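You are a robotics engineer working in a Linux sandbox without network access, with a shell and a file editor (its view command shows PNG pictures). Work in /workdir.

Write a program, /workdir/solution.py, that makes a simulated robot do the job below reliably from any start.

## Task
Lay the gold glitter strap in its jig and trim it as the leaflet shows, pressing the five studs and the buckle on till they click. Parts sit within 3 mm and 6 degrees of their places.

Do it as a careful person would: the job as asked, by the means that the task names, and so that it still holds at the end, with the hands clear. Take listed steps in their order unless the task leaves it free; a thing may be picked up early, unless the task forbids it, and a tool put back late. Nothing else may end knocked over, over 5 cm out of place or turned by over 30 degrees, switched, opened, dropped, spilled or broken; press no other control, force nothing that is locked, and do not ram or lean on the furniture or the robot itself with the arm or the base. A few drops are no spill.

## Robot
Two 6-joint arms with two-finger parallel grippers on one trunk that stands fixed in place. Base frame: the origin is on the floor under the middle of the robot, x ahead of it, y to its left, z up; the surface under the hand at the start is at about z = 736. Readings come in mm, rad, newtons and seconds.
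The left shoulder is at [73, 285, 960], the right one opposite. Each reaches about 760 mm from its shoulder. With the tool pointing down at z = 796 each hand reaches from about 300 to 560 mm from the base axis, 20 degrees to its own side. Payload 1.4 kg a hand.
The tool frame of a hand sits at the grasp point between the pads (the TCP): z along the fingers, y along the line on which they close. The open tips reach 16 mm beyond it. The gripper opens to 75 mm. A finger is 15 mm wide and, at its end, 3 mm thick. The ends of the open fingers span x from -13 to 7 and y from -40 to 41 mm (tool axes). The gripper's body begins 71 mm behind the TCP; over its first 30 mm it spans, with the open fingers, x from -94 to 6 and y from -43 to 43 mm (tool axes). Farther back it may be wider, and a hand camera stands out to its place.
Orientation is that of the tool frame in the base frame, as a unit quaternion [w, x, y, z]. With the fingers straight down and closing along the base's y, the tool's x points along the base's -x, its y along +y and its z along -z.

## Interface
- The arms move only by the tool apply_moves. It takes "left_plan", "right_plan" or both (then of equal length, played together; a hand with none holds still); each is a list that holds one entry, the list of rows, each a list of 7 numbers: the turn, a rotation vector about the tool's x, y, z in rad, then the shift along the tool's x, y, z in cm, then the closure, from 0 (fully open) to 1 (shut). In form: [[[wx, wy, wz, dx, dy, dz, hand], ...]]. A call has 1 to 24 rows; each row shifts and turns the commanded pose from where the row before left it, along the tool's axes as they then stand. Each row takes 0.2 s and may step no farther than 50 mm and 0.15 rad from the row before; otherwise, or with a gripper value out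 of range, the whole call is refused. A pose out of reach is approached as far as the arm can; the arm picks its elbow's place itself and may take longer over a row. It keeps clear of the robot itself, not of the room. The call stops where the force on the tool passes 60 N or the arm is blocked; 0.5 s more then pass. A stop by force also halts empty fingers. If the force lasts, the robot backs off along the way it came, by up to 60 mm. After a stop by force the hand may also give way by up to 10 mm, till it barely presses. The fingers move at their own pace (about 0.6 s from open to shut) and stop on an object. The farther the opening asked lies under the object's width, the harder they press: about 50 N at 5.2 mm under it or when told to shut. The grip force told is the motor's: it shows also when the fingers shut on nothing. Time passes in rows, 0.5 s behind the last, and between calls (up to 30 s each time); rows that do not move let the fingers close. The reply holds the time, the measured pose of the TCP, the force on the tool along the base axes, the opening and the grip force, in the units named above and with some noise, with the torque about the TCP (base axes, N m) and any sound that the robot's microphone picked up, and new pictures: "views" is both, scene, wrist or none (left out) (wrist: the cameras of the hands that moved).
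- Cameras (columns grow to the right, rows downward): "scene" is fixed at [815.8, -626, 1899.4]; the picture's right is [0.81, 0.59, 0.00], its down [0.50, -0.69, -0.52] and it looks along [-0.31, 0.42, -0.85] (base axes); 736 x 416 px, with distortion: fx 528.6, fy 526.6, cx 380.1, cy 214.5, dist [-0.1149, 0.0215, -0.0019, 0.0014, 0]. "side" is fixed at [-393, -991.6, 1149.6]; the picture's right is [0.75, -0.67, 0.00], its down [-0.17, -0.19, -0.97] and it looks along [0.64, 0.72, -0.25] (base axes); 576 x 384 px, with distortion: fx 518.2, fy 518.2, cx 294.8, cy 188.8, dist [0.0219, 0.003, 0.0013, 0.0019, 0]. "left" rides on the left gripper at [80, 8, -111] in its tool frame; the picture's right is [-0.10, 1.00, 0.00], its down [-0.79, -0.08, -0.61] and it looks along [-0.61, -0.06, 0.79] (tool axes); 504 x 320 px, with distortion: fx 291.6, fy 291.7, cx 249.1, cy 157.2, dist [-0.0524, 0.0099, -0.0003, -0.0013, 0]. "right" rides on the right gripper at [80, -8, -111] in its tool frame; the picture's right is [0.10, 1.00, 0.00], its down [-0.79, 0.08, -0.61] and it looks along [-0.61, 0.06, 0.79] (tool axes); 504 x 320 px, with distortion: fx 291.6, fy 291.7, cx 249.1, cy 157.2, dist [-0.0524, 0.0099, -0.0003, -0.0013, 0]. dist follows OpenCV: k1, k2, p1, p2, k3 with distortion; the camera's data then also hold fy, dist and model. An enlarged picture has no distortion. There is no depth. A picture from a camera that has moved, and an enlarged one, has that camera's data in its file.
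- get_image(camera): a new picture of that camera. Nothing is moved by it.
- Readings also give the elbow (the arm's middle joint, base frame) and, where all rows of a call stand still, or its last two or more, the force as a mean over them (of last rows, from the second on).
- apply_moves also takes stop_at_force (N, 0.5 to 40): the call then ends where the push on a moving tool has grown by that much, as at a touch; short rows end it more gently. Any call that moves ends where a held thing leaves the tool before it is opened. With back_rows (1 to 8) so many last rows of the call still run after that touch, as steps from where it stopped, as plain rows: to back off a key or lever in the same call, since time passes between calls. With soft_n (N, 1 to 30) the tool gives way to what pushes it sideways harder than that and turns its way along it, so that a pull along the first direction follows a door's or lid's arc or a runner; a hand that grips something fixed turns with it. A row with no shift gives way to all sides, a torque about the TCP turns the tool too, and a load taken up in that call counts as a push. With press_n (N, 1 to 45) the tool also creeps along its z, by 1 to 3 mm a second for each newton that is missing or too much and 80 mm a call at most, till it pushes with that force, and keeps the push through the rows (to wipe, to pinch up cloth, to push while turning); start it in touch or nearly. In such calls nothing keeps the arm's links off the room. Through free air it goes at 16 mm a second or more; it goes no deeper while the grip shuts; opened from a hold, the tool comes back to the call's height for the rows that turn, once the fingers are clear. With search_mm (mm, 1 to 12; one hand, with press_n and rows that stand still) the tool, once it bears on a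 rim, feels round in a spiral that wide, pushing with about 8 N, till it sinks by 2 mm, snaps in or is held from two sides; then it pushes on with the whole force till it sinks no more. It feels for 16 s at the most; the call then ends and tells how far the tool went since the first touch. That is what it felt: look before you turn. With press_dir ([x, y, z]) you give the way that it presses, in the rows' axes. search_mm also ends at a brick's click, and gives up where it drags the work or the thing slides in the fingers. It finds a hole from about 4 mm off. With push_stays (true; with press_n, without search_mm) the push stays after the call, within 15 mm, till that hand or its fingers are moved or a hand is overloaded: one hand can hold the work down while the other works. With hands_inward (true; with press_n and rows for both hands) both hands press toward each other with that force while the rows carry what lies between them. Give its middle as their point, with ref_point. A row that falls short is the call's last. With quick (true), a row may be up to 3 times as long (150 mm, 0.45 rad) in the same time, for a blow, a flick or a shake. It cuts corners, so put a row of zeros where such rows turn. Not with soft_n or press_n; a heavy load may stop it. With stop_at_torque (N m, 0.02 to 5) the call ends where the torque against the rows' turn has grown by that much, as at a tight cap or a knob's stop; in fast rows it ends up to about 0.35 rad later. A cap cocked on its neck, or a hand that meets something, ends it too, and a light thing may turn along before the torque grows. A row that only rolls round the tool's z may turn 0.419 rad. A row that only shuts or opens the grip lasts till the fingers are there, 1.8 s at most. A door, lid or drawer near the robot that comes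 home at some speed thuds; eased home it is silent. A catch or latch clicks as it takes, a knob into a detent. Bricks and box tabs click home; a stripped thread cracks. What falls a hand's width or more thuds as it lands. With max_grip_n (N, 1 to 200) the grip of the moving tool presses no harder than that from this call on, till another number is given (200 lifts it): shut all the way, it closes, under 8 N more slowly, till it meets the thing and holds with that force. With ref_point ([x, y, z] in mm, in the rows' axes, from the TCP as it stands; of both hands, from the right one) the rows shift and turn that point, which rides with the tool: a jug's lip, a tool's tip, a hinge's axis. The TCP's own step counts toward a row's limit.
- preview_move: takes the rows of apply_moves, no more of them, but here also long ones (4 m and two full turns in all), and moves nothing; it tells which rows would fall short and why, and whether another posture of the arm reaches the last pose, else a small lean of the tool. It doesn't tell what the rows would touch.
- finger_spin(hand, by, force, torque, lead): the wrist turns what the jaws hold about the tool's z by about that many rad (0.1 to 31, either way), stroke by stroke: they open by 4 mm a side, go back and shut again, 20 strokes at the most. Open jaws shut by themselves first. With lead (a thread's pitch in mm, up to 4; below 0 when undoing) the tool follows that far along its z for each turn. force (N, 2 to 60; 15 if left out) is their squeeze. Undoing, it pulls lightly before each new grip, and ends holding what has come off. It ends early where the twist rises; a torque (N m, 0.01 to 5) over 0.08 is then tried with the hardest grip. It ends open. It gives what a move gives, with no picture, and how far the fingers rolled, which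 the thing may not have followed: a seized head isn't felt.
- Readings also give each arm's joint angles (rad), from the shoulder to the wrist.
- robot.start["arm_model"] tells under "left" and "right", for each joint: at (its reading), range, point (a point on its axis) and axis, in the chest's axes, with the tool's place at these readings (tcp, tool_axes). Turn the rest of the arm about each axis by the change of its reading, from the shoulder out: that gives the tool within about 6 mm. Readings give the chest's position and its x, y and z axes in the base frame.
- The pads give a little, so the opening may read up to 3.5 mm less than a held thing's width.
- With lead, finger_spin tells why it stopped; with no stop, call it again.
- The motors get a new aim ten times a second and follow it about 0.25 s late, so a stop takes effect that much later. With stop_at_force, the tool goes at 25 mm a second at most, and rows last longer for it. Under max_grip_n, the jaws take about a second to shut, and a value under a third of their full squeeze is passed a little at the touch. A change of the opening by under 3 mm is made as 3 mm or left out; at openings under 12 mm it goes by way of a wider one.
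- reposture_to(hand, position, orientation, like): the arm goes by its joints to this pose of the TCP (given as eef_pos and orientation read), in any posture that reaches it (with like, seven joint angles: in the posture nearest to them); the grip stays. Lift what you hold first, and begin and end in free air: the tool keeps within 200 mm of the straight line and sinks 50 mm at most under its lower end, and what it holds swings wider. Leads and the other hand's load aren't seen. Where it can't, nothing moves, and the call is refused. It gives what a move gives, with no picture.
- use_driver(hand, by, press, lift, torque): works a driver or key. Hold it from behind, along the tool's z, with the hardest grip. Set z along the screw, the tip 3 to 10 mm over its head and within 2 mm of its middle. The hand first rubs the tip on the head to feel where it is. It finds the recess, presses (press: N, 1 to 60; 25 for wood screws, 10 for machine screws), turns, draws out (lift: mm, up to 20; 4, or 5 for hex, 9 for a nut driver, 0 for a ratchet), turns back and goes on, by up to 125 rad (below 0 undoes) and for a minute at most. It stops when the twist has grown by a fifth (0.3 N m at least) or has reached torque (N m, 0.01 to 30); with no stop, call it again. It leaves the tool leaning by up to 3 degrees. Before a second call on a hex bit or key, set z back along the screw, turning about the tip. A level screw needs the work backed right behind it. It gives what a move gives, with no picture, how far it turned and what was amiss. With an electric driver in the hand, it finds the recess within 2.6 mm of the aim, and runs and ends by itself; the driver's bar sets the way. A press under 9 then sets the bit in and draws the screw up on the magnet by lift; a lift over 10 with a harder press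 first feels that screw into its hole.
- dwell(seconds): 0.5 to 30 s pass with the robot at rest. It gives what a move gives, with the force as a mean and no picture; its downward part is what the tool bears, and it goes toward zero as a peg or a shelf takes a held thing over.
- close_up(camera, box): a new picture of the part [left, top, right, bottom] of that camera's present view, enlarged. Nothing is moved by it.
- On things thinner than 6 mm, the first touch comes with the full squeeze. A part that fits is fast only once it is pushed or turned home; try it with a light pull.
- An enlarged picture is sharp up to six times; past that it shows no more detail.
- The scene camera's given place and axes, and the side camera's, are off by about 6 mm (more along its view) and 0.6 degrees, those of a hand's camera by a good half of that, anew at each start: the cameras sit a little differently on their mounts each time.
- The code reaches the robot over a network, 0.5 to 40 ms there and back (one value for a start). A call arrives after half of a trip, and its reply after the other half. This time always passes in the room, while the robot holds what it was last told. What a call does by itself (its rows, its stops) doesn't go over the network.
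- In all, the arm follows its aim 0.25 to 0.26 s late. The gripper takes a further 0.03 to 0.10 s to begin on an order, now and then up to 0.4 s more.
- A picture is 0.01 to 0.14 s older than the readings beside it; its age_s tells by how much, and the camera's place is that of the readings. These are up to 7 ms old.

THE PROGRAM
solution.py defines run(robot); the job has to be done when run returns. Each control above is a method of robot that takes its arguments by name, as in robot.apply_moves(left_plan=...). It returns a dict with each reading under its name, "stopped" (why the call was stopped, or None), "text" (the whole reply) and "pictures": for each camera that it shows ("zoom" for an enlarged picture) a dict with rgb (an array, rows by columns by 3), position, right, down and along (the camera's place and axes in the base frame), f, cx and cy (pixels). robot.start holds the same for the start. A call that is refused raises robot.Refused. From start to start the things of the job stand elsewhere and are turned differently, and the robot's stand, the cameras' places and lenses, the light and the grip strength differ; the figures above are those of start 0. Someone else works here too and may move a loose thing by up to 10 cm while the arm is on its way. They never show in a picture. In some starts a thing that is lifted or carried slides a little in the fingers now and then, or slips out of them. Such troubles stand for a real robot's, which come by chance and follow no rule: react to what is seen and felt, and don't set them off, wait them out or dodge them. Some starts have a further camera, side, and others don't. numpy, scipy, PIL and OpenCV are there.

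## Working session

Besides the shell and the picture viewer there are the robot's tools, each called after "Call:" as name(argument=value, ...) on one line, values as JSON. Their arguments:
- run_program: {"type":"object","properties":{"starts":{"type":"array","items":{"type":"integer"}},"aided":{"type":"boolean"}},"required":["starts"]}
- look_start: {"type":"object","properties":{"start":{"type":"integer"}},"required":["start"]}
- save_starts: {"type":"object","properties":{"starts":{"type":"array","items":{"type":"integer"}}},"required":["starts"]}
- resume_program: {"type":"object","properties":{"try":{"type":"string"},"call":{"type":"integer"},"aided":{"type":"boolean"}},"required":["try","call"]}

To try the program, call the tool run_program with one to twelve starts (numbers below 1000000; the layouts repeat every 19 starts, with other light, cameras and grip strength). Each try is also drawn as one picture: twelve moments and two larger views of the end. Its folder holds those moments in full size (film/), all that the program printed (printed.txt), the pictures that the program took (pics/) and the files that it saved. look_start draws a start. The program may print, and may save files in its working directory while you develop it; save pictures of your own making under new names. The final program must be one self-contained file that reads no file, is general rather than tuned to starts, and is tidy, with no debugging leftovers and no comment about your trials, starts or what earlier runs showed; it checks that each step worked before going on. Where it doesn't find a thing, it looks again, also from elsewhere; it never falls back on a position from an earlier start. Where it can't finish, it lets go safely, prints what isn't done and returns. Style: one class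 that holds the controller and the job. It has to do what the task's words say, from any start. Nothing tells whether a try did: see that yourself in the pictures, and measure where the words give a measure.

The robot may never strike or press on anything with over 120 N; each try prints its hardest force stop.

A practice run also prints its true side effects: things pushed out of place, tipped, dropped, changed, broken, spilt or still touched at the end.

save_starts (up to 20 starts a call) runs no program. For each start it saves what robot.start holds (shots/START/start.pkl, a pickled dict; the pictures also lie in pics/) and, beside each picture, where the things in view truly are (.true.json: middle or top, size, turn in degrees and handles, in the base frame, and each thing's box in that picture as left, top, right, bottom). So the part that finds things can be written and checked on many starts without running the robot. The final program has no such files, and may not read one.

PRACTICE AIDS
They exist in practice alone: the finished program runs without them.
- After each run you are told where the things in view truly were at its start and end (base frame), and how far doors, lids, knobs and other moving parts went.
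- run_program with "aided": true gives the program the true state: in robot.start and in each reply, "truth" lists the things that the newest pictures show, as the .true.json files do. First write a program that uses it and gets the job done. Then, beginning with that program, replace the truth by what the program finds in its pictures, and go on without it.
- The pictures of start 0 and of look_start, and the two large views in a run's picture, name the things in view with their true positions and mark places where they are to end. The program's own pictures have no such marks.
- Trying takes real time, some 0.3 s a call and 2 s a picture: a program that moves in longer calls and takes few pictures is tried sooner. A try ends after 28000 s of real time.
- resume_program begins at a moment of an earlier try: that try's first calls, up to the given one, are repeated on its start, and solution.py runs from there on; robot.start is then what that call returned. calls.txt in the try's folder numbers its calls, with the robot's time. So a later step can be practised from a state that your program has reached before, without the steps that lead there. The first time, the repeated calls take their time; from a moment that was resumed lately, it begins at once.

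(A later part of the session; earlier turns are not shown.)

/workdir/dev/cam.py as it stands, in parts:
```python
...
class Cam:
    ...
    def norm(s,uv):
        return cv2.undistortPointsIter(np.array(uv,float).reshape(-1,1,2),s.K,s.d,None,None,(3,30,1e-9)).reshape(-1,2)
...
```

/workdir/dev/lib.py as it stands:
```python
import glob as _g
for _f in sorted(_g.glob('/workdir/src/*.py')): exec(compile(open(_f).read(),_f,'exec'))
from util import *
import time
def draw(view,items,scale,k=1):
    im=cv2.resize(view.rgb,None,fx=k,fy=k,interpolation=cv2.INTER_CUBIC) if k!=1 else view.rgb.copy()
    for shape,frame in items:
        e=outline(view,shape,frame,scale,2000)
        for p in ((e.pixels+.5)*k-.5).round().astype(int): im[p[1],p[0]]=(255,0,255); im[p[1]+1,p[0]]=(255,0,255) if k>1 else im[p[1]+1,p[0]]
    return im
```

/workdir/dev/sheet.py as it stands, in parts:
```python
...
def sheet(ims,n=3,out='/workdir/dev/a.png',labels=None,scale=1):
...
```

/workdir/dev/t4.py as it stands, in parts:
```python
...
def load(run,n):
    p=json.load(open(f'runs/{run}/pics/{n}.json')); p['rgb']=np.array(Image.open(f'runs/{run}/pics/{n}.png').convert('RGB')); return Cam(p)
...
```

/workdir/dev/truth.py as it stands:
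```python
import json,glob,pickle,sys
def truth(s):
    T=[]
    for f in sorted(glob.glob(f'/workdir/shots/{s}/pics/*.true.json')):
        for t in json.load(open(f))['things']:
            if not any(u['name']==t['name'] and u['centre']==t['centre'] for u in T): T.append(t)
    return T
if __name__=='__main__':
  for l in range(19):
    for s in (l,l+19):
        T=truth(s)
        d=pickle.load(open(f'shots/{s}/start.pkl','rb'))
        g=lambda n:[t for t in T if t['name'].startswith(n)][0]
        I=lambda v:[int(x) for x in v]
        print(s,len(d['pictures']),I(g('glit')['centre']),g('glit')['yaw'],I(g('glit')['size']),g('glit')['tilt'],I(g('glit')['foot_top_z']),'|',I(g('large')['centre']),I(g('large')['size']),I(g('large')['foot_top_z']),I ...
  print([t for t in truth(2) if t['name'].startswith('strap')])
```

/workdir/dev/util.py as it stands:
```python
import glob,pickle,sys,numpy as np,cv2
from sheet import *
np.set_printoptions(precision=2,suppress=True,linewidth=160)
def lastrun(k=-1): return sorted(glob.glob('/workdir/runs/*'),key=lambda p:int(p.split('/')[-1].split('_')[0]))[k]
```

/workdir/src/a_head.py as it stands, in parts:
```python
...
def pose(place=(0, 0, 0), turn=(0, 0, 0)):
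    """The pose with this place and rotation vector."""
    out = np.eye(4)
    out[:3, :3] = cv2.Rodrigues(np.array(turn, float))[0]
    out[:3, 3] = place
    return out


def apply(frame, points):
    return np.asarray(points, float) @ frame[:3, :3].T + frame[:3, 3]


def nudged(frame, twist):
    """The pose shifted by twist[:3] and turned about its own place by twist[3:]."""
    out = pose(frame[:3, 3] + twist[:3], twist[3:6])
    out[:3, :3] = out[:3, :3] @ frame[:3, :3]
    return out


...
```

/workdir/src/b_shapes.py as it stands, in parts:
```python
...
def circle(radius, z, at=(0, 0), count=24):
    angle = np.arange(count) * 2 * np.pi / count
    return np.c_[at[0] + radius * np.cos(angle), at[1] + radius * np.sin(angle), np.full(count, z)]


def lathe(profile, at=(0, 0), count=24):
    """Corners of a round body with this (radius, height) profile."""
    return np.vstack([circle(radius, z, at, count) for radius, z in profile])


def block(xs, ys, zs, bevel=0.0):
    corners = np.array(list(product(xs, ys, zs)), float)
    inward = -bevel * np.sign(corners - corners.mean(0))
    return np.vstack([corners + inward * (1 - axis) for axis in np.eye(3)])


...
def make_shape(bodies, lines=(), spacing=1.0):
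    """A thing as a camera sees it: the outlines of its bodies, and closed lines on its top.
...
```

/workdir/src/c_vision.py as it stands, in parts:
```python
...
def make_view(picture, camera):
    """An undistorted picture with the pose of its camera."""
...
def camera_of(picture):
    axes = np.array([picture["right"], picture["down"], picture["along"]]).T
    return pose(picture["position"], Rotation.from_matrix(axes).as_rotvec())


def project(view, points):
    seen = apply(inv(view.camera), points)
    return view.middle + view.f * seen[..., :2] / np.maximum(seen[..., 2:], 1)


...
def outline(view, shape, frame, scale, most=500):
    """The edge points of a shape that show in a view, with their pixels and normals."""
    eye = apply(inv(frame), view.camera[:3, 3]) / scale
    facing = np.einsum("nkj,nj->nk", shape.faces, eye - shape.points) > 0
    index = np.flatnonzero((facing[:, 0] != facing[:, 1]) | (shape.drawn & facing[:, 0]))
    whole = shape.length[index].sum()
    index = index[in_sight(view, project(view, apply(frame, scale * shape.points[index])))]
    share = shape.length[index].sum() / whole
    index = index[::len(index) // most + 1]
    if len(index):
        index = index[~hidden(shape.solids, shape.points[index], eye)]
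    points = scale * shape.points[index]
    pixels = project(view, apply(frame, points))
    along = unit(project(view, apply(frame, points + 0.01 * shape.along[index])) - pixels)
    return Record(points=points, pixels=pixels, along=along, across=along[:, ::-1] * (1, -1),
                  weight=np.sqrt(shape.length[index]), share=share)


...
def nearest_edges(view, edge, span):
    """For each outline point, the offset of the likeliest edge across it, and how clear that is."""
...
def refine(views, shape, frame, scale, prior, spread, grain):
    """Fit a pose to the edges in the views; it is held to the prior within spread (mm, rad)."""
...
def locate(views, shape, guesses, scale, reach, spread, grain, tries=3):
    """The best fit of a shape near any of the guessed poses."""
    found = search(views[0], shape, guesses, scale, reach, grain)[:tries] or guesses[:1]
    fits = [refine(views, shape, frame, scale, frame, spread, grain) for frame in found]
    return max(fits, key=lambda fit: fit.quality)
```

Call:
run_program(starts=[6,9,12,1,14], aided=true)

```text
start 6: the program ran to its end; ended at 8 s after 22 calls; force stops 0; side effects: none; picture: runs/006_start6/film.png
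truly, at the start (base frame, mm): glitter strap middle [568.0, 204.0, 753.0], turned 71.0 degrees; large petal ring middle [581.0, -10.0, 741.0], turned -144.0 degrees; small petal ring middle [349.0, -292.0, 741.0], turned -11.0 degrees; yellow bead stud middle [482.0, -359.0, 743.0], turned -4.0 degrees; teal jewel stud middle [540.0, -129.0, 743.0], turned -122.0 degrees; teal jewel stud middle [353.0, 25.0, 743.0], turned -81.0 degrees; red jewel stud middle [313.0, -367.0, 743.0], turned -27.0 degrees; red jewel stud middle [550.0, -258.0, 743.0], turned -102.0 degrees; trim buckle middle [556.0, -199.0, 741.0], turned -165.0 degrees; strap leaflet middle [708.0, -194.0, 869.0], turned -101.0 degrees
truly, at the end (base frame, mm): glitter strap middle [568.0, 204.0, 753.0], turned 71.0 degrees; large petal ring middle [581.0, -10.0, 741.0], turned -144.0 degrees; small petal ring middle [349.0, -292.0, 741.0], turned -11.0 degrees; yellow bead stud middle [482.0, -359.0, 743.0], turned -4.0 degrees; teal jewel stud middle [540.0, -129.0, 743.0], turned -122.0 degrees; teal jewel stud middle [353.0, 25.0, 743.0], turned -81.0 degrees; red jewel stud middle [313.0, -367.0, 743.0], turned -27.0 degrees; red jewel stud middle [550.0, -258.0, 743.0], turned -102.0 degrees; trim buckle middle [556.0, -199.0, 741.0], turned -165.0 degrees

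start 9: the program ran to its end; ended at 8 s after 22 calls; force stops 0; side effects: none; picture: runs/006_start9/film.png
truly, at the start (base frame, mm): glitter strap middle [356.0, 206.0, 757.0], turned 91.0 degrees; large petal ring middle [397.0, -76.0, 744.0], turned 38.0 degrees; small petal ring middle [495.0, -156.0, 744.0], turned 29.0 degrees; yellow bead stud middle [289.0, 159.0, 746.0], turned -141.0 degrees; teal jewel stud middle [323.0, -181.0, 746.0], turned -60.0 degrees; teal jewel stud middle [499.0, 303.0, 746.0], turned 113.0 degrees; red jewel stud middle [551.0, -71.0, 746.0], turned 142.0 degrees; red jewel stud middle [486.0, -105.0, 746.0], turned -174.0 degrees; trim buckle middle [390.0, 86.0, 744.0], turned 70.0 degrees; strap leaflet middle [664.0, 272.0, 878.0], turned -79.0 degrees
truly, at the end (base frame, mm): glitter strap middle [356.0, 206.0, 757.0], turned 91.0 degrees; large petal ring middle [397.0, -76.0, 744.0], turned 38.0 degrees; small petal ring middle [495.0, -156.0, 744.0], turned 29.0 degrees; yellow bead stud middle [289.0, 159.0, 746.0], turned -141.0 degrees; teal jewel stud middle [323.0, -181.0, 746.0], turned -60.0 degrees; teal jewel stud middle [499.0, 303.0, 746.0], turned 113.0 degrees; red jewel stud middle [551.0, -71.0, 746.0], turned 142.0 degrees; red jewel stud middle [486.0, -105.0, 746.0], turned -174.0 degrees; trim buckle middle [390.0, 86.0, 744.0], turned 70.0 degrees

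start 12: the program ran to its end; ended at 8 s after 22 calls; force stops 0; side effects: none; picture: runs/006_start12/film.png
truly, at the start (base frame, mm): glitter strap middle [423.0, -14.0, 744.0], turned -67.0 degrees; large petal ring middle [577.0, 30.0, 734.0], turned -129.0 degrees; small petal ring middle [554.0, -155.0, 734.0], turned 150.0 degrees; yellow bead stud middle [594.0, -62.0, 737.0], turned -154.0 degrees; teal jewel stud middle [332.0, -14.0, 737.0], turned -127.0 degrees; teal jewel stud middle [337.0, -61.0, 737.0], turned 126.0 degrees; red jewel stud middle [434.0, 124.0, 737.0], turned 138.0 degrees; red jewel stud middle [449.0, 4.0, 737.0], turned -43.0 degrees; trim buckle middle [552.0, 175.0, 734.0], turned 83.0 degrees
truly, at the end (base frame, mm): glitter strap middle [423.0, -14.0, 744.0], turned -67.0 degrees; large petal ring middle [577.0, 30.0, 734.0], turned -129.0 degrees; small petal ring middle [554.0, -155.0, 734.0], turned 150.0 degrees; yellow bead stud middle [594.0, -62.0, 737.0], turned -154.0 degrees; teal jewel stud middle [332.0, -14.0, 737.0], turned -127.0 degrees; teal jewel stud middle [337.0, -61.0, 737.0], turned 126.0 degrees; red jewel stud middle [434.0, 124.0, 737.0], turned 138.0 degrees; red jewel stud middle [449.0, 4.0, 737.0], turned -43.0 degrees; trim buckle middle [552.0, 175.0, 734.0], turned 83.0 degrees

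start 1: the program ran to its end; ended at 9 s after 22 calls; force stops 0; side effects: none; picture: runs/006_start1/film.png
truly, at the start (base frame, mm): glitter strap middle [439.0, 233.0, 768.0], turned 64.0 degrees; large petal ring middle [599.0, 191.0, 752.0], turned 150.0 degrees; small petal ring middle [546.0, 14.0, 752.0], turned 59.0 degrees; yellow bead stud middle [397.0, 51.0, 755.0], turned 139.0 degrees; teal jewel stud middle [307.0, -104.0, 755.0], turned 139.0 degrees; teal jewel stud middle [601.0, -16.0, 755.0], turned 151.0 degrees; red jewel stud middle [426.0, -132.0, 755.0], turned 47.0 degrees; red jewel stud middle [626.0, 90.0, 755.0], turned 167.0 degrees; trim buckle middle [399.0, -58.0, 752.0], turned 13.0 degrees
truly, at the end (base frame, mm): glitter strap middle [439.0, 233.0, 768.0], turned 64.0 degrees; large petal ring middle [599.0, 191.0, 752.0], turned 150.0 degrees; small petal ring middle [546.0, 14.0, 752.0], turned 59.0 degrees; yellow bead stud middle [397.0, 51.0, 755.0], turned 139.0 degrees; teal jewel stud middle [307.0, -104.0, 755.0], turned 139.0 degrees; teal jewel stud middle [601.0, -16.0, 755.0], turned 151.0 degrees; red jewel stud middle [426.0, -132.0, 755.0], turned 47.0 degrees; red jewel stud middle [626.0, 90.0, 755.0], turned 167.0 degrees; trim buckle middle [399.0, -58.0, 752.0], turned 13.0 degrees

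start 14: the program ran to its end; ended at 8 s after 22 calls; force stops 0; side effects: none; picture: runs/006_start14/film.png
truly, at the start (base frame, mm): glitter strap middle [501.0, 341.0, 743.0], turned 29.0 degrees; large petal ring middle [356.0, -321.0, 734.0], turned -18.0 degrees; small petal ring middle [361.0, -237.0, 734.0], turned -68.0 degrees; yellow bead stud middle [554.0, -97.0, 736.0], turned -49.0 degrees; teal jewel stud middle [589.0, -99.0, 736.0], turned 113.0 degrees; teal jewel stud middle [468.0, -211.0, 736.0], turned 132.0 degrees; red jewel stud middle [404.0, 150.0, 736.0], turned -162.0 degrees; red jewel stud middle [587.0, -194.0, 736.0], turned -104.0 degrees; trim buckle middle [342.0, -159.0, 734.0], turned 124.0 degrees
truly, at the end (base frame, mm): glitter strap middle [501.0, 341.0, 743.0], turned 29.0 degrees; large petal ring middle [356.0, -321.0, 734.0], turned -18.0 degrees; small petal ring middle [361.0, -237.0, 734.0], turned -68.0 degrees; yellow bead stud middle [554.0, -97.0, 736.0], turned -49.0 degrees; teal jewel stud middle [589.0, -99.0, 736.0], turned 113.0 degrees; teal jewel stud middle [468.0, -211.0, 736.0], turned 132.0 degrees; red jewel stud middle [404.0, 150.0, 736.0], turned -162.0 degrees; red jewel stud middle [587.0, -194.0, 736.0], turned -104.0 degrees; trim buckle middle [342.0, -159.0, 734.0], turned 124.0 degrees
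```

```bash
cd /workdir; cat > dev/geo.py <<'E'
from lib import *
from truth import truth
def jig(g):
    pins = [(x, side * y) for x, y in ((g.p1, g.py), (g.p2, g.py), (g.p3, g.p3y)) for side in (-1, 1)]
    c = [block((-135, 135), (-g.w, g.w), (0, g.h), 0.6), block((g.b1, g.bx), (-g.bw, g.bw), (g.h, g.bh)), block((g.b0, g.b1), (-g.kw, g.kw), (g.h, g.kh), 0.6)]
    c += [block((side * 135, side * g.tx), (-g.tw, g.tw), (0, g.th)) for side in (-1, 1)]
    c += [lathe([(g.r, g.h), (g.r, g.ph), (g.r2, g.ph2)], at, 16) for at in pins]
    return [[x] for x in c],[]
gj=dict(p1=-108,py=25,p2=66.6,p3=109.2,p3y=18,w=40,h=8,bx=112,bw=14,bh=18,b0=-128,b1=-116,kw=24,kh=26,tx=157,tw=12,th=2,r=4,ph=23,r2=2,ph2=26)
def strap(g):
    angle = np.linspace(-90, 90, 13) * DEG
    rim = np.r_[np.c_[115-g.e + g.e * np.cos(angle), g.w * np.sin(angle)], [(-115, g.w), (-115, -g.w)]]
    posts = [(x, 0) for x in (g.f,g.a,g.b,g.c,g.d)] + [(g.bx, -g.by), (g.bx, g.by)]
    clouds = [np.array([(x, y, z) for x, y in rim for z in (0, g.h)], float)]
    clouds += [lathe([(g.r, g.h), (g.r, top - 1), (g.r-1, top)], at, 12) for at, top in zip(posts, [g.t] + [g.s] * 4+[g.s2]*2)]
    return [[x] for x in clouds], [circle(g.wr, g.wz, at) for at in posts]
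gs=dict(e=30,w=20,f=14.5,a=-49.5,b=-25.5,c=54.5,d=78.5,bx=-87.5,by=11,h=4,r=2.5,t=28,s=10.5,s2=10.5,wr=5.5,wz=4.1)
def stud(g): return [[lathe([(g.r,0),(g.r,g.h)])],[lathe([(g.r1,g.h),(g.r2,g.h2),(g.r3,g.h3)])]],[]
gt=dict(r=7.5,h=7.5,r1=7,r2=6,h2=10.5,r3=3.5,h3=13)
def ring(g):
    return [[lathe([(g.r-g.c,0),(g.r,g.c),(g.r,g.h-g.c),(g.r-g.c,g.h)],at[:2],20) for at in circle(g.d,0,count=6)]+[lathe([(g.d,0),(g.d,g.h)])]],[circle(g.hr,g.h)]
def buckle(g):
    rim=lambda i,z:np.vstack([circle(g.r-i,z,(a*(g.l-g.r),b*(g.w-g.r)),16) for a in (-1,1) for b in (-1,1)])
    return [[np.vstack([rim(1,0),rim(0,1),rim(0,g.h-1),rim(1,g.h)])]],[circle(g.hr,g.h,(0,y)) for y in (-g.hy,g.hy)]+[np.array([(a*g.s0,-g.sw,g.h),(a*g.s1,-g.sw,g.h),(a*g.s1,g.sw,g.h),(a*g.s0,g.sw,g.h)]) for a in (-1,1)]
gb=dict(r=6,l=17,w=23,h=8,hr=4,hy=11,s0=5,s1=12.5,sw=17.5)
def verts(fn,g):
    b,l=fn(Record(**g)); return np.vstack([c for x in b for c in x]+list(l))
def data(tag):
    D=[]
    for s in (6,9,12,1,14):
        L=pickle.load(open(f'runs/006_start{s}/log.pkl','rb')); T=L[0][1]['truth']; sc=T[0]['size'][0]/230; z=T[1]['foot_top_z'][0]; j=L[-1][1]
        for cam in ('scene','side'):
            V=[make_view(r['pictures']['zoom'],camera_of(r['pictures']['zoom'])) for t,r,_,_ in L if t.startswith(f'zoom {cam} {tag}')]
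            if tag=='jig': F=pose([j[0],j[1],z],[0,0,j[2]*DEG])
            else:
                t=[t for t in T if tag in t['name']][0]; F=pose(np.array(t['centre'])-UP*t['size'][2]/2,[0,0,t['yaw']*DEG])
            D.append(Record(V=V,F=F,s=sc,n=f'{s}{cam}'))
    return D
def fitgeo(tag,fn,g,spacing,grain,fixed,minq=.5):
    D=data(tag); keys=list(g); g0=dict(g)
    S=make_shape(*fn(Record(**g)),spacing)
    sp=[6]*3+[.02,.02,.1] if tag!='strap' else [6]*3+[.1]*3
    for d in D:
        G=[nudged(d.F,[0,0,0,0,0,a*DEG]) for a in ((-6,-4,-2,0,2,4,6) if tag=='jig' else (0,))]
        f=max([locate(d.V[k:]+d.V[:k],S,G,d.s,25,sp,grain,2) for k in range(len(d.V))],key=lambda f:f.quality); d.F=d.P=f.frame; d.q=f.quality
    for it in range(6):
        S=make_shape(*fn(Record(**g)),spacing); C=verts(fn,g)
        dC=np.array([verts(fn,{**g,k:g[k]+.01})-C for k in keys])*100
        n=len(keys); H=np.diag([1e6 if k in fixed else 1. for k in keys]); b=H@np.array([g0[k]-g[k] for k in keys])
        for d in D:
            f=refine(d.V,S,d.F,d.s,d.P,sp,grain*(1 if it<3 else .7)); d.F=f.frame; d.q=f.quality
            if d.q<minq: continue
            A=[];y=[]
            for v in d.V:
                e=outline(v,S,d.F,d.s)
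                if len(e.points)<15: continue
                P=apply(d.F,e.points); dep=apply(inv(v.camera),P)[:,2]; span=max(2,round(grain*(1.3 if it<3 else .7)*v.f/np.median(dep)))
                off,cl=nearest_edges(v,e,span)
                sh=np.c_[v.f*e.across,-((e.pixels-v.middle)*e.across).sum(1)]/dep[:,None]@v.camera[:3,:3].T
                X=e.points/d.s; idx=[norm(S.points-x,axis=1).argmin() for x in X]; al=S.along[idx]
                rel=C[None]-X[:,None]; t=(rel*al[:,None]).sum(2); on=norm(rel-t[...,None]*al[:,None],axis=2)<1e-3
                i=np.where(on&(t>0),t,1e9).argmin(1); j=np.where(on&(t<0),-t,1e9).argmin(1); r=np.arange(len(X)); u=(-t[r,j]/(t[r,i]-t[r,j]))[None,:,None]
                dX=(dC[:,i]*u+dC[:,j]*(1-u))*d.s@d.F[:3,:3].T
                w=np.sqrt(e.weight*cl/(1+(off/(.45*span))**2)**2)
                A.append(np.c_[(dX*sh).sum(2).T,sh,np.cross(P-d.F[:3,3],sh)]*w[:,None]); y.append(off*w)
            A=np.vstack(A);y=np.concatenate(y); N=A.T@A; N[n:,n:]+=np.diag(1/np.square(sp)); r=A.T@y
            H+=N[:n,:n]-N[:n,n:]@inv(N[n:,n:])@N[n:,:n]; b+=r[:n]-N[:n,n:]@inv(N[n:,n:])@r[n:]
        for k,x in zip(keys,np.linalg.solve(H,b)): g[k]+=x
    print(tag,' '.join(f'{k}={g[k]:.2f}±{e:.2f}' for k,e in zip(keys,np.sqrt(np.diag(inv(H))))),[round(float(d.q),2) for d in D])
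    return D,S
if __name__=='__main__':
    ims=[]
    D,S=fitgeo('jig',jig,gj,3,1.0,[],.4); ims+=[draw(D[i].V[k],[(S,D[i].F)],D[i].s) for i,k in ((6,0),(3,2))]
    D,S=fitgeo('strap',strap,gs,2,.8,[],.4); ims+=[draw(D[i].V[k],[(S,D[i].F)],D[i].s) for i,k in ((6,1),(3,1))]
    sheet(ims,2); ims=[]
    def crop(d,S):
        c=project(d.V[0],d.F[:3,3]+4*UP).astype(int)*2; im=np.pad(draw(d.V[0],[(S,d.F)],d.s,2),((150,150),(150,150),(0,0))); return im[c[1]+20:c[1]+280,c[0]:c[0]+300]
    for tag,fn,g,fx in [('teal',stud,dict(gt),['r']),('yellow',stud,dict(gt),['r']),('large',ring,dict(r=8,d=15,c=1,h=8,hr=5),['d']),('small',ring,dict(r=5.6,d=10.4,c=1,h=8,hr=5),['d']),('trim',buckle,gb,['w'])]:
        D,S=fitgeo(tag,fn,g,1,.6,fx,.4); D.sort(key=lambda d:-d.q); ims+=[crop([d for d in D if c in d.n][0],S) for c in ('scene','side')]
    sheet(ims,5,'dev/b.png')
E
python3 dev/geo.py
```

```text
jig p1=-108.39±0.05 py=25.11±0.03 p2=66.25±0.04 p3=109.28±0.04 p3y=18.13±0.03 w=39.68±0.03 h=9.73±0.05 bx=111.99±0.05 bw=14.51±0.02 bh=18.60±0.06 b0=-128.23±0.05 b1=-116.58±0.06 kw=23.74±0.04 kh=25.62±0.06 tx=156.71±0.06 tw=11.61±0.04 th=2.19±0.06 r=3.99±0.01 ph=23.64±0.07 r2=1.99±0.14 ph2=25.82±0.10 [0.6, 0.56, 0.55, 0.03, 0.65, 0.05, 0.46, 0.61, 0.64, 0.02]
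strap e=30.10±0.26 w=19.52±0.03 f=14.05±0.06 a=-50.25±0.06 b=-26.14±0.05 c=54.21±0.06 d=78.33±0.06 bx=-88.48±0.05 by=11.10±0.03 h=4.90±0.06 r=2.46±0.01 t=29.48±0.28 s=11.85±0.06 s2=11.83±0.08 wr=5.13±0.01 wz=4.94±0.04 [0.65, 0.66, 0.75, 0.18, 0.76, 0.09, 0.7, 0.73, 0.72, 0.43]
teal r=7.50±0.00 h=7.85±0.10 r1=6.83±0.05 r2=6.47±0.09 h2=10.32±0.16 r3=3.66±0.36 h3=13.20±0.26 [0.67, 0.62, 0.67, 0.08, 0.73, 0.15, 0.11, 0.75, 0.69, 0.07]
yellow r=7.50±0.00 h=8.09±0.07 r1=7.26±0.04 r2=6.41±0.12 h2=10.58±0.21 r3=4.25±0.24 h3=12.82±0.19 [0.65, 0.52, 0.69, 0.65, 0.7, 0.62, 0.72, 0.71, 0.71, 0.06]
large r=8.25±0.04 d=15.00±0.00 c=1.56±0.07 h=8.43±0.10 hr=4.70±0.04 [0.65, 0.56, 0.64, 0.04, 0.72, 0.44, 0.43, 0.43, 0.67, 0.04]
small r=5.70±0.03 d=10.40±0.00 c=1.58±0.07 h=8.17±0.09 hr=4.66±0.03 [0.7, 0.57, 0.68, 0.09, 0.72, 0.63, 0.66, 0.58, 0.69, 0.06]
trim r=5.93±0.12 l=16.72±0.04 w=23.00±0.00 h=7.86±0.07 hr=3.86±0.04 hy=11.12±0.06 s0=5.12±0.02 s1=12.42±0.04 sw=18.09±0.06 [0.44, 0.42, 0.55, 0.02, 0.53, 0.33, 0.63, 0.48, 0.65, 0.14]
```

View /workdir/dev/a.png

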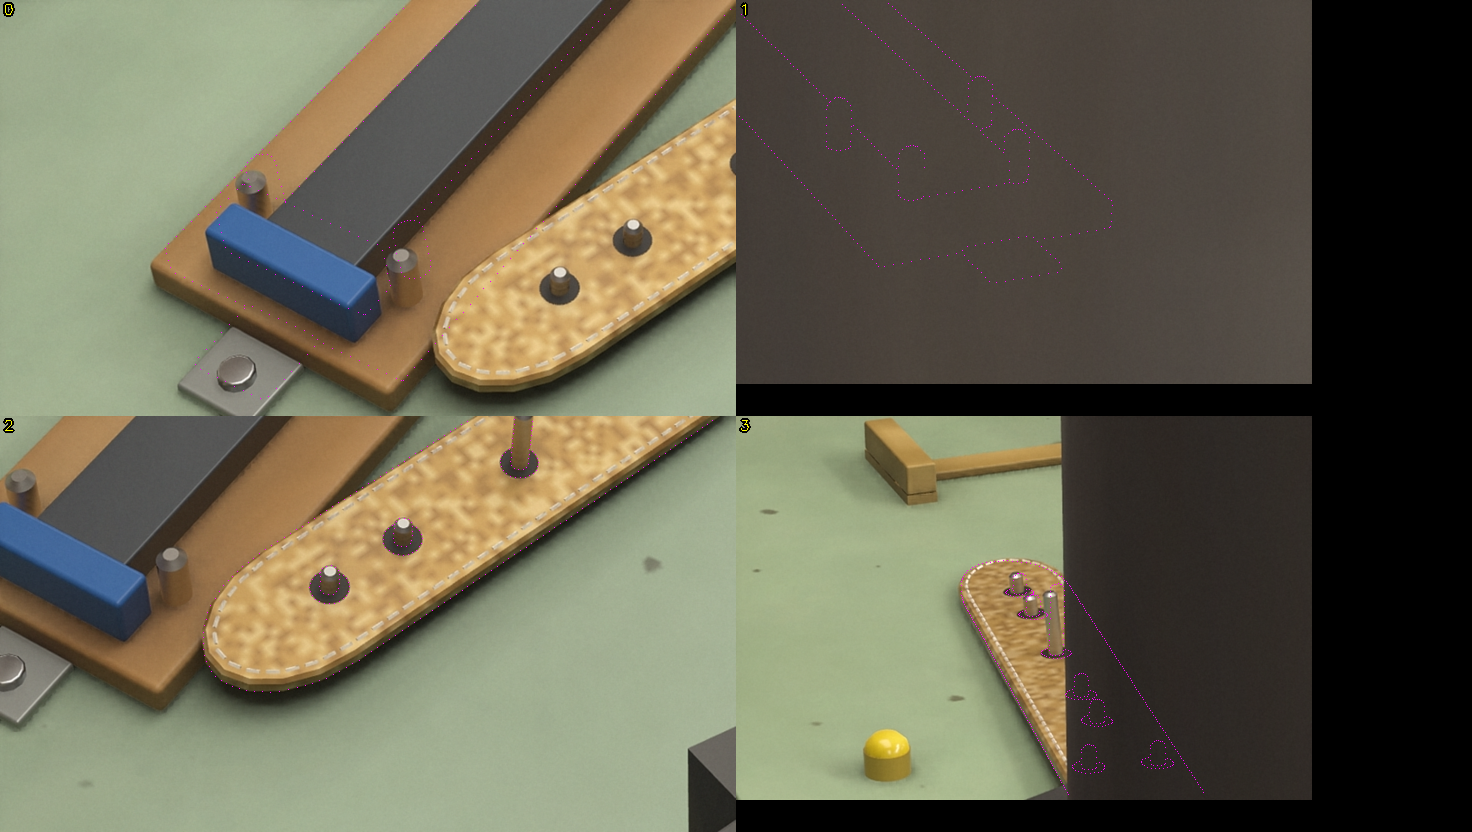

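View /workdir/dev/b.png

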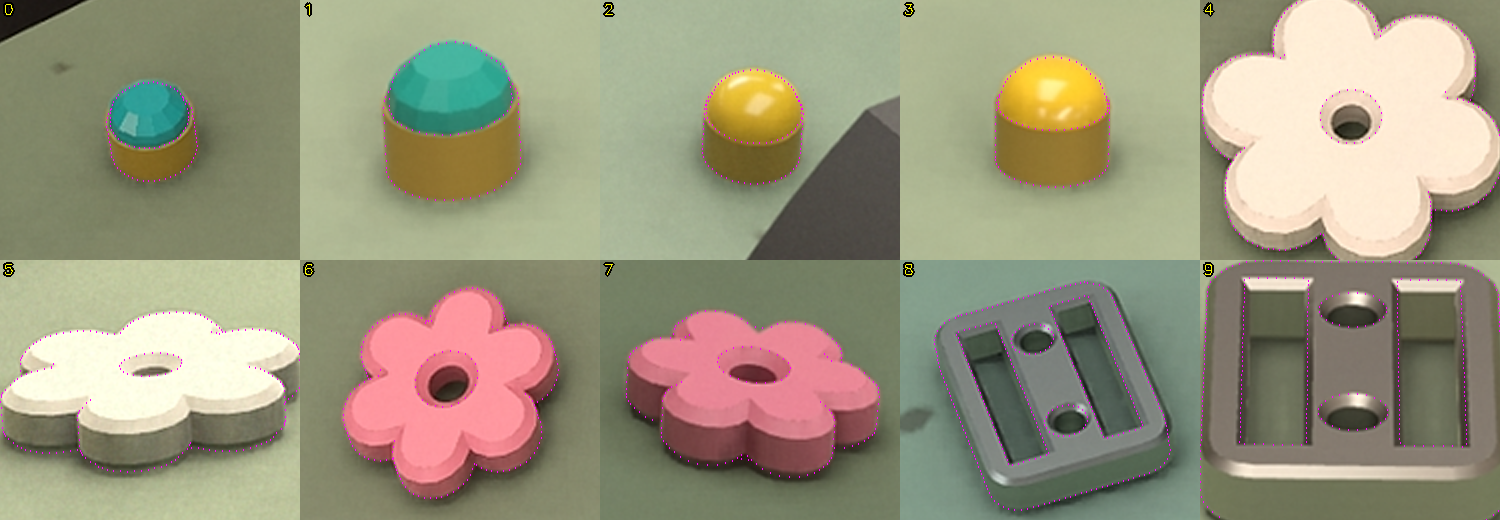

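```bash
cd /workdir; python3 - <<'E'
import re
p='src/c_vision.py'; s=open(p).read()
s=s.replace('''    return Record(points=points, pixels=pixels, along=along, across=along[:, ::-1] * (1, -1),
                  weight=np.sqrt(shape.length[index]), share=share)
''','''    weight = np.sqrt(shape.length[index])
    sector = (np.angle(along @ (1, 1j)) * 12 / np.pi).round().astype(int) % 12
    crowd = ndimage.convolve1d(np.bincount(sector, weight, 12), (0.5, 1, 0.5), mode="wrap")
    weight = weight / (0.3 + crowd[sector] / (crowd.mean() + 1e-9))  # long edges mustn't outvote the rest
    return Record(points=points, pixels=pixels, along=along, across=along[:, ::-1] * (1, -1),
                  weight=weight, share=share)
''')
open(p,'w').write(s)
p='dev/geo.py'; s=open(p).read()
s=s.replace("clouds = [np.array([(x, y, z) for x, y in rim for z in (0, g.h)], float)]","clouds = [np.array([(x*(1-i/115), y*(1-i/20), z) for x, y in rim for z,i in ((0,g.i0),(g.m,0), (g.h,g.i1))], float)]")
s=s.replace("gs=dict(e=30,w=20,f=14.5,a=-49.5,b=-25.5,c=54.5,d=78.5,bx=-87.5,by=11,h=4,r=2.5,t=28,s=10.5,s2=10.5,wr=5.5,wz=4.1)","gs=dict(e=30,w=20,f=14,a=-50,b=-26,c=54,d=78,bx=-88,by=11,h=4.5,r=2.5,t=27.5,s=11.5,s2=11.5,wr=5,wz=4.6,i0=.1,i1=1,m=3.3)")
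s=s.replace("h=8,bx=112,bw=14,bh=18,b0=-128,b1=-116,kw=24,kh=26,tx=157,tw=12,th=2,r=4,ph=23,r2=2,ph2=26","h=10,bx=112,bw=14,bh=20,b0=-128,b1=-116,kw=24,kh=27,tx=157,tw=12,th=2,r=4,ph=25,r2=2,ph2=28").replace("p2=66.6","p2=66")
s=s.replace("G,d.s,25,sp","G,d.s,40,sp").replace("D,S=fitgeo('jig',jig,gj,3,1.0,[],.4)","D,S=fitgeo('jig',jig,gj,3,1.0,[],.5);D,S=fitgeo('jig',jig,gj,1,1.0,[],.55)").replace("((6,0),(3,2))","((6,0),(7,2))").replace("((6,1),(3,1))","((7,1),(1,1))").replace("gs,2,.8,[],.4","gs,1,.8,[],.55")
s=s.replace("sheet(ims,2); ims=[]","sheet(ims,2); ims=[]; sys.exit()")
open(p,'w').write(s)
E
python3 dev/geo.py
```

```text
jig p1=-108.00±1.00 py=25.00±1.00 p2=66.00±1.00 p3=109.20±1.00 p3y=18.00±1.00 w=40.00±1.00 h=10.00±1.00 bx=112.00±1.00 bw=14.00±1.00 bh=20.00±1.00 b0=-128.00±1.00 b1=-116.00±1.00 kw=24.00±1.00 kh=27.00±1.00 tx=157.00±1.00 tw=12.00±1.00 th=2.00±1.00 r=4.00±1.00 ph=25.00±1.00 r2=2.00±1.00 ph2=28.00±1.00 [0.28, 0.32, 0.29, 0.05, 0.37, 0.05, 0.24, 0.28, 0.39, 0.04]
jig p1=-108.00±1.00 py=25.00±1.00 p2=66.00±1.00 p3=109.20±1.00 p3y=18.00±1.00 w=40.00±1.00 h=10.00±1.00 bx=112.00±1.00 bw=14.00±1.00 bh=20.00±1.00 b0=-128.00±1.00 b1=-116.00±1.00 kw=24.00±1.00 kh=27.00±1.00 tx=157.00±1.00 tw=12.00±1.00 th=2.00±1.00 r=4.00±1.00 ph=25.00±1.00 r2=2.00±1.00 ph2=28.00±1.00 [0.29, 0.32, 0.25, 0.05, 0.37, 0.05, 0.23, 0.29, 0.4, 0.04]
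strap e=30.12±0.26 w=20.04±0.07 f=14.09±0.06 a=-49.89±0.08 b=-25.90±0.07 c=54.13±0.07 d=78.16±0.08 bx=-87.93±0.08 by=11.00±0.05 h=4.59±0.09 r=2.48±0.02 t=26.87±0.13 s=11.29±0.10 s2=11.32±0.11 wr=5.00±1.00 wz=4.60±1.00 i0=0.23±0.08 i1=1.11±0.11 m=3.32±0.16 [0.6, 0.68, 0.67, 0.2, 0.68, 0.12, 0.6, 0.67, 0.63, 0.36]
```

View /workdir/dev/a.png

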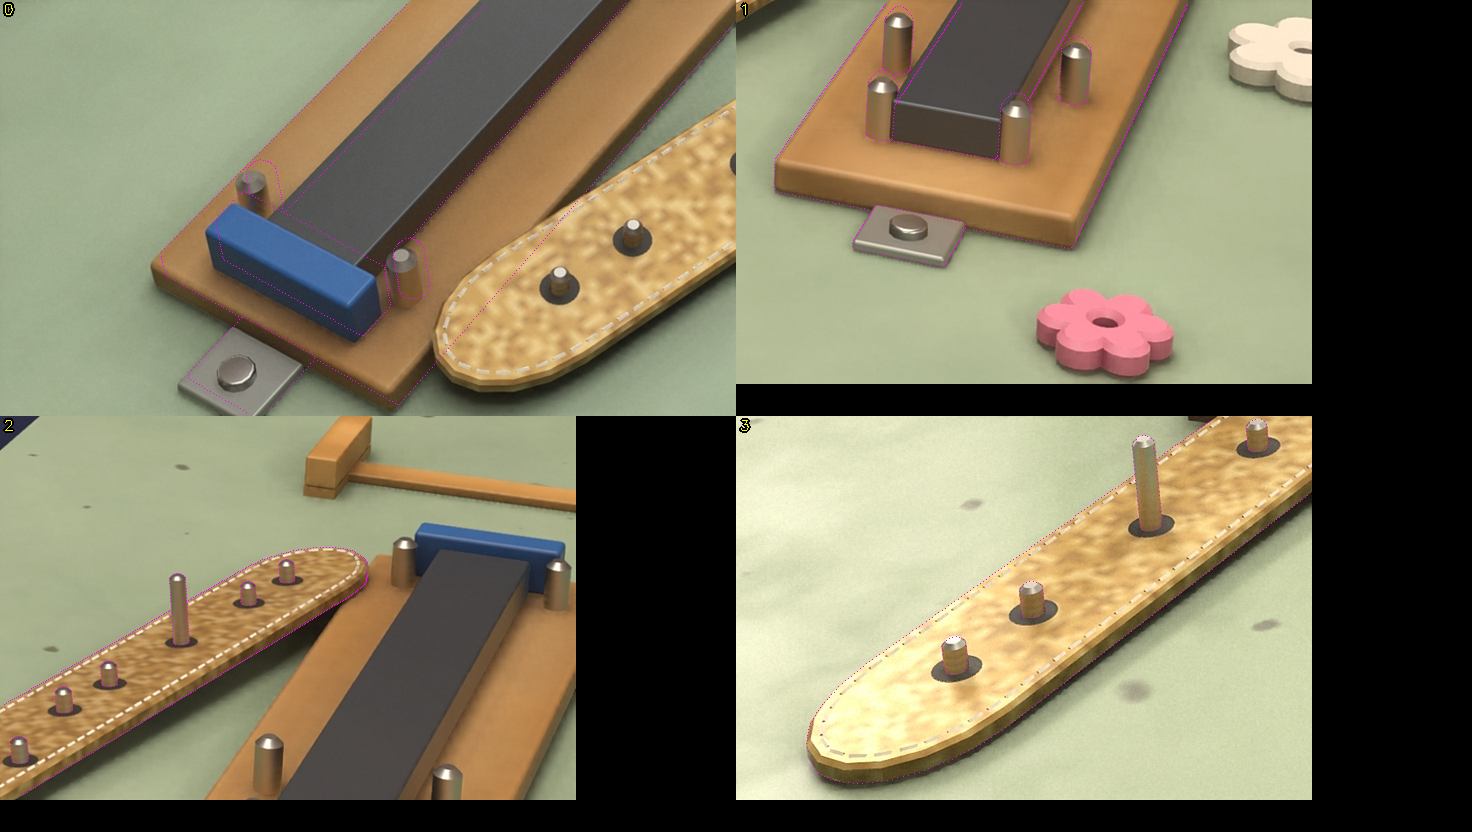

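```bash
cd /workdir; python3 - <<'E'
p='dev/geo.py'; s=open(p).read()
s=s.replace("bh=20","bh=22").replace("kh=27","kh=28").replace("circle(g.wr, g.wz, at)","circle(g.wr, g.h+.1, at)")
s=s.replace("fitgeo('jig',jig,gj,3,1.0,[],.5)","fitgeo('jig',jig,gj,3,2.0,[],.35)").replace("gj,1,1.0,[],.55)","gj,1,1.0,[],.45)").replace("(-6,-4,-2,0,2,4,6)","range(-7,8)")
s=s.replace("sheet(ims,2); ims=[]; sys.exit()","sheet(ims[:2],2); ims=[]; sys.exit()")
open(p,'w').write(s)
E
python3 dev/geo.py
```

```text
jig p1=-108.35±0.04 py=25.15±0.02 p2=66.22±0.03 p3=109.26±0.04 p3y=18.16±0.03 w=39.69±0.03 h=9.81±0.05 bx=111.99±0.04 bw=14.61±0.02 bh=21.70±0.05 b0=-128.19±0.05 b1=-116.37±0.06 kw=23.70±0.04 kh=25.60±0.06 tx=156.80±0.06 tw=11.87±0.06 th=2.19±0.06 r=3.99±0.01 ph=23.59±0.06 r2=2.13±0.10 ph2=25.80±0.09 [0.65, 0.7, 0.62, 0.06, 0.68, 0.07, 0.74, 0.7, 0.71, 0.05]
jig p1=-108.43±0.05 py=25.11±0.03 p2=66.20±0.04 p3=109.24±0.05 p3y=18.13±0.03 w=39.68±0.04 h=9.77±0.06 bx=111.95±0.05 bw=14.57±0.03 bh=21.74±0.06 b0=-128.19±0.07 b1=-116.59±0.07 kw=23.75±0.05 kh=25.64±0.08 tx=156.94±0.09 tw=11.83±0.09 th=2.14±0.07 r=3.99±0.01 ph=23.63±0.07 r2=2.16±0.14 ph2=25.72±0.13 [0.6, 0.63, 0.56, 0.06, 0.63, 0.04, 0.68, 0.63, 0.69, 0.03]
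strap e=30.20±0.26 w=20.03±0.06 f=14.10±0.05 a=-49.90±0.06 b=-25.90±0.06 c=54.12±0.06 d=78.14±0.06 bx=-87.94±0.07 by=11.02±0.04 h=4.41±0.07 r=2.45±0.02 t=26.95±0.13 s=11.34±0.09 s2=11.36±0.11 wr=5.12±0.01 wz=4.60±1.00 i0=0.23±0.08 i1=0.85±0.09 m=3.28±0.15 [0.66, 0.71, 0.73, 0.16, 0.76, 0.08, 0.68, 0.69, 0.71, 0.4]
```

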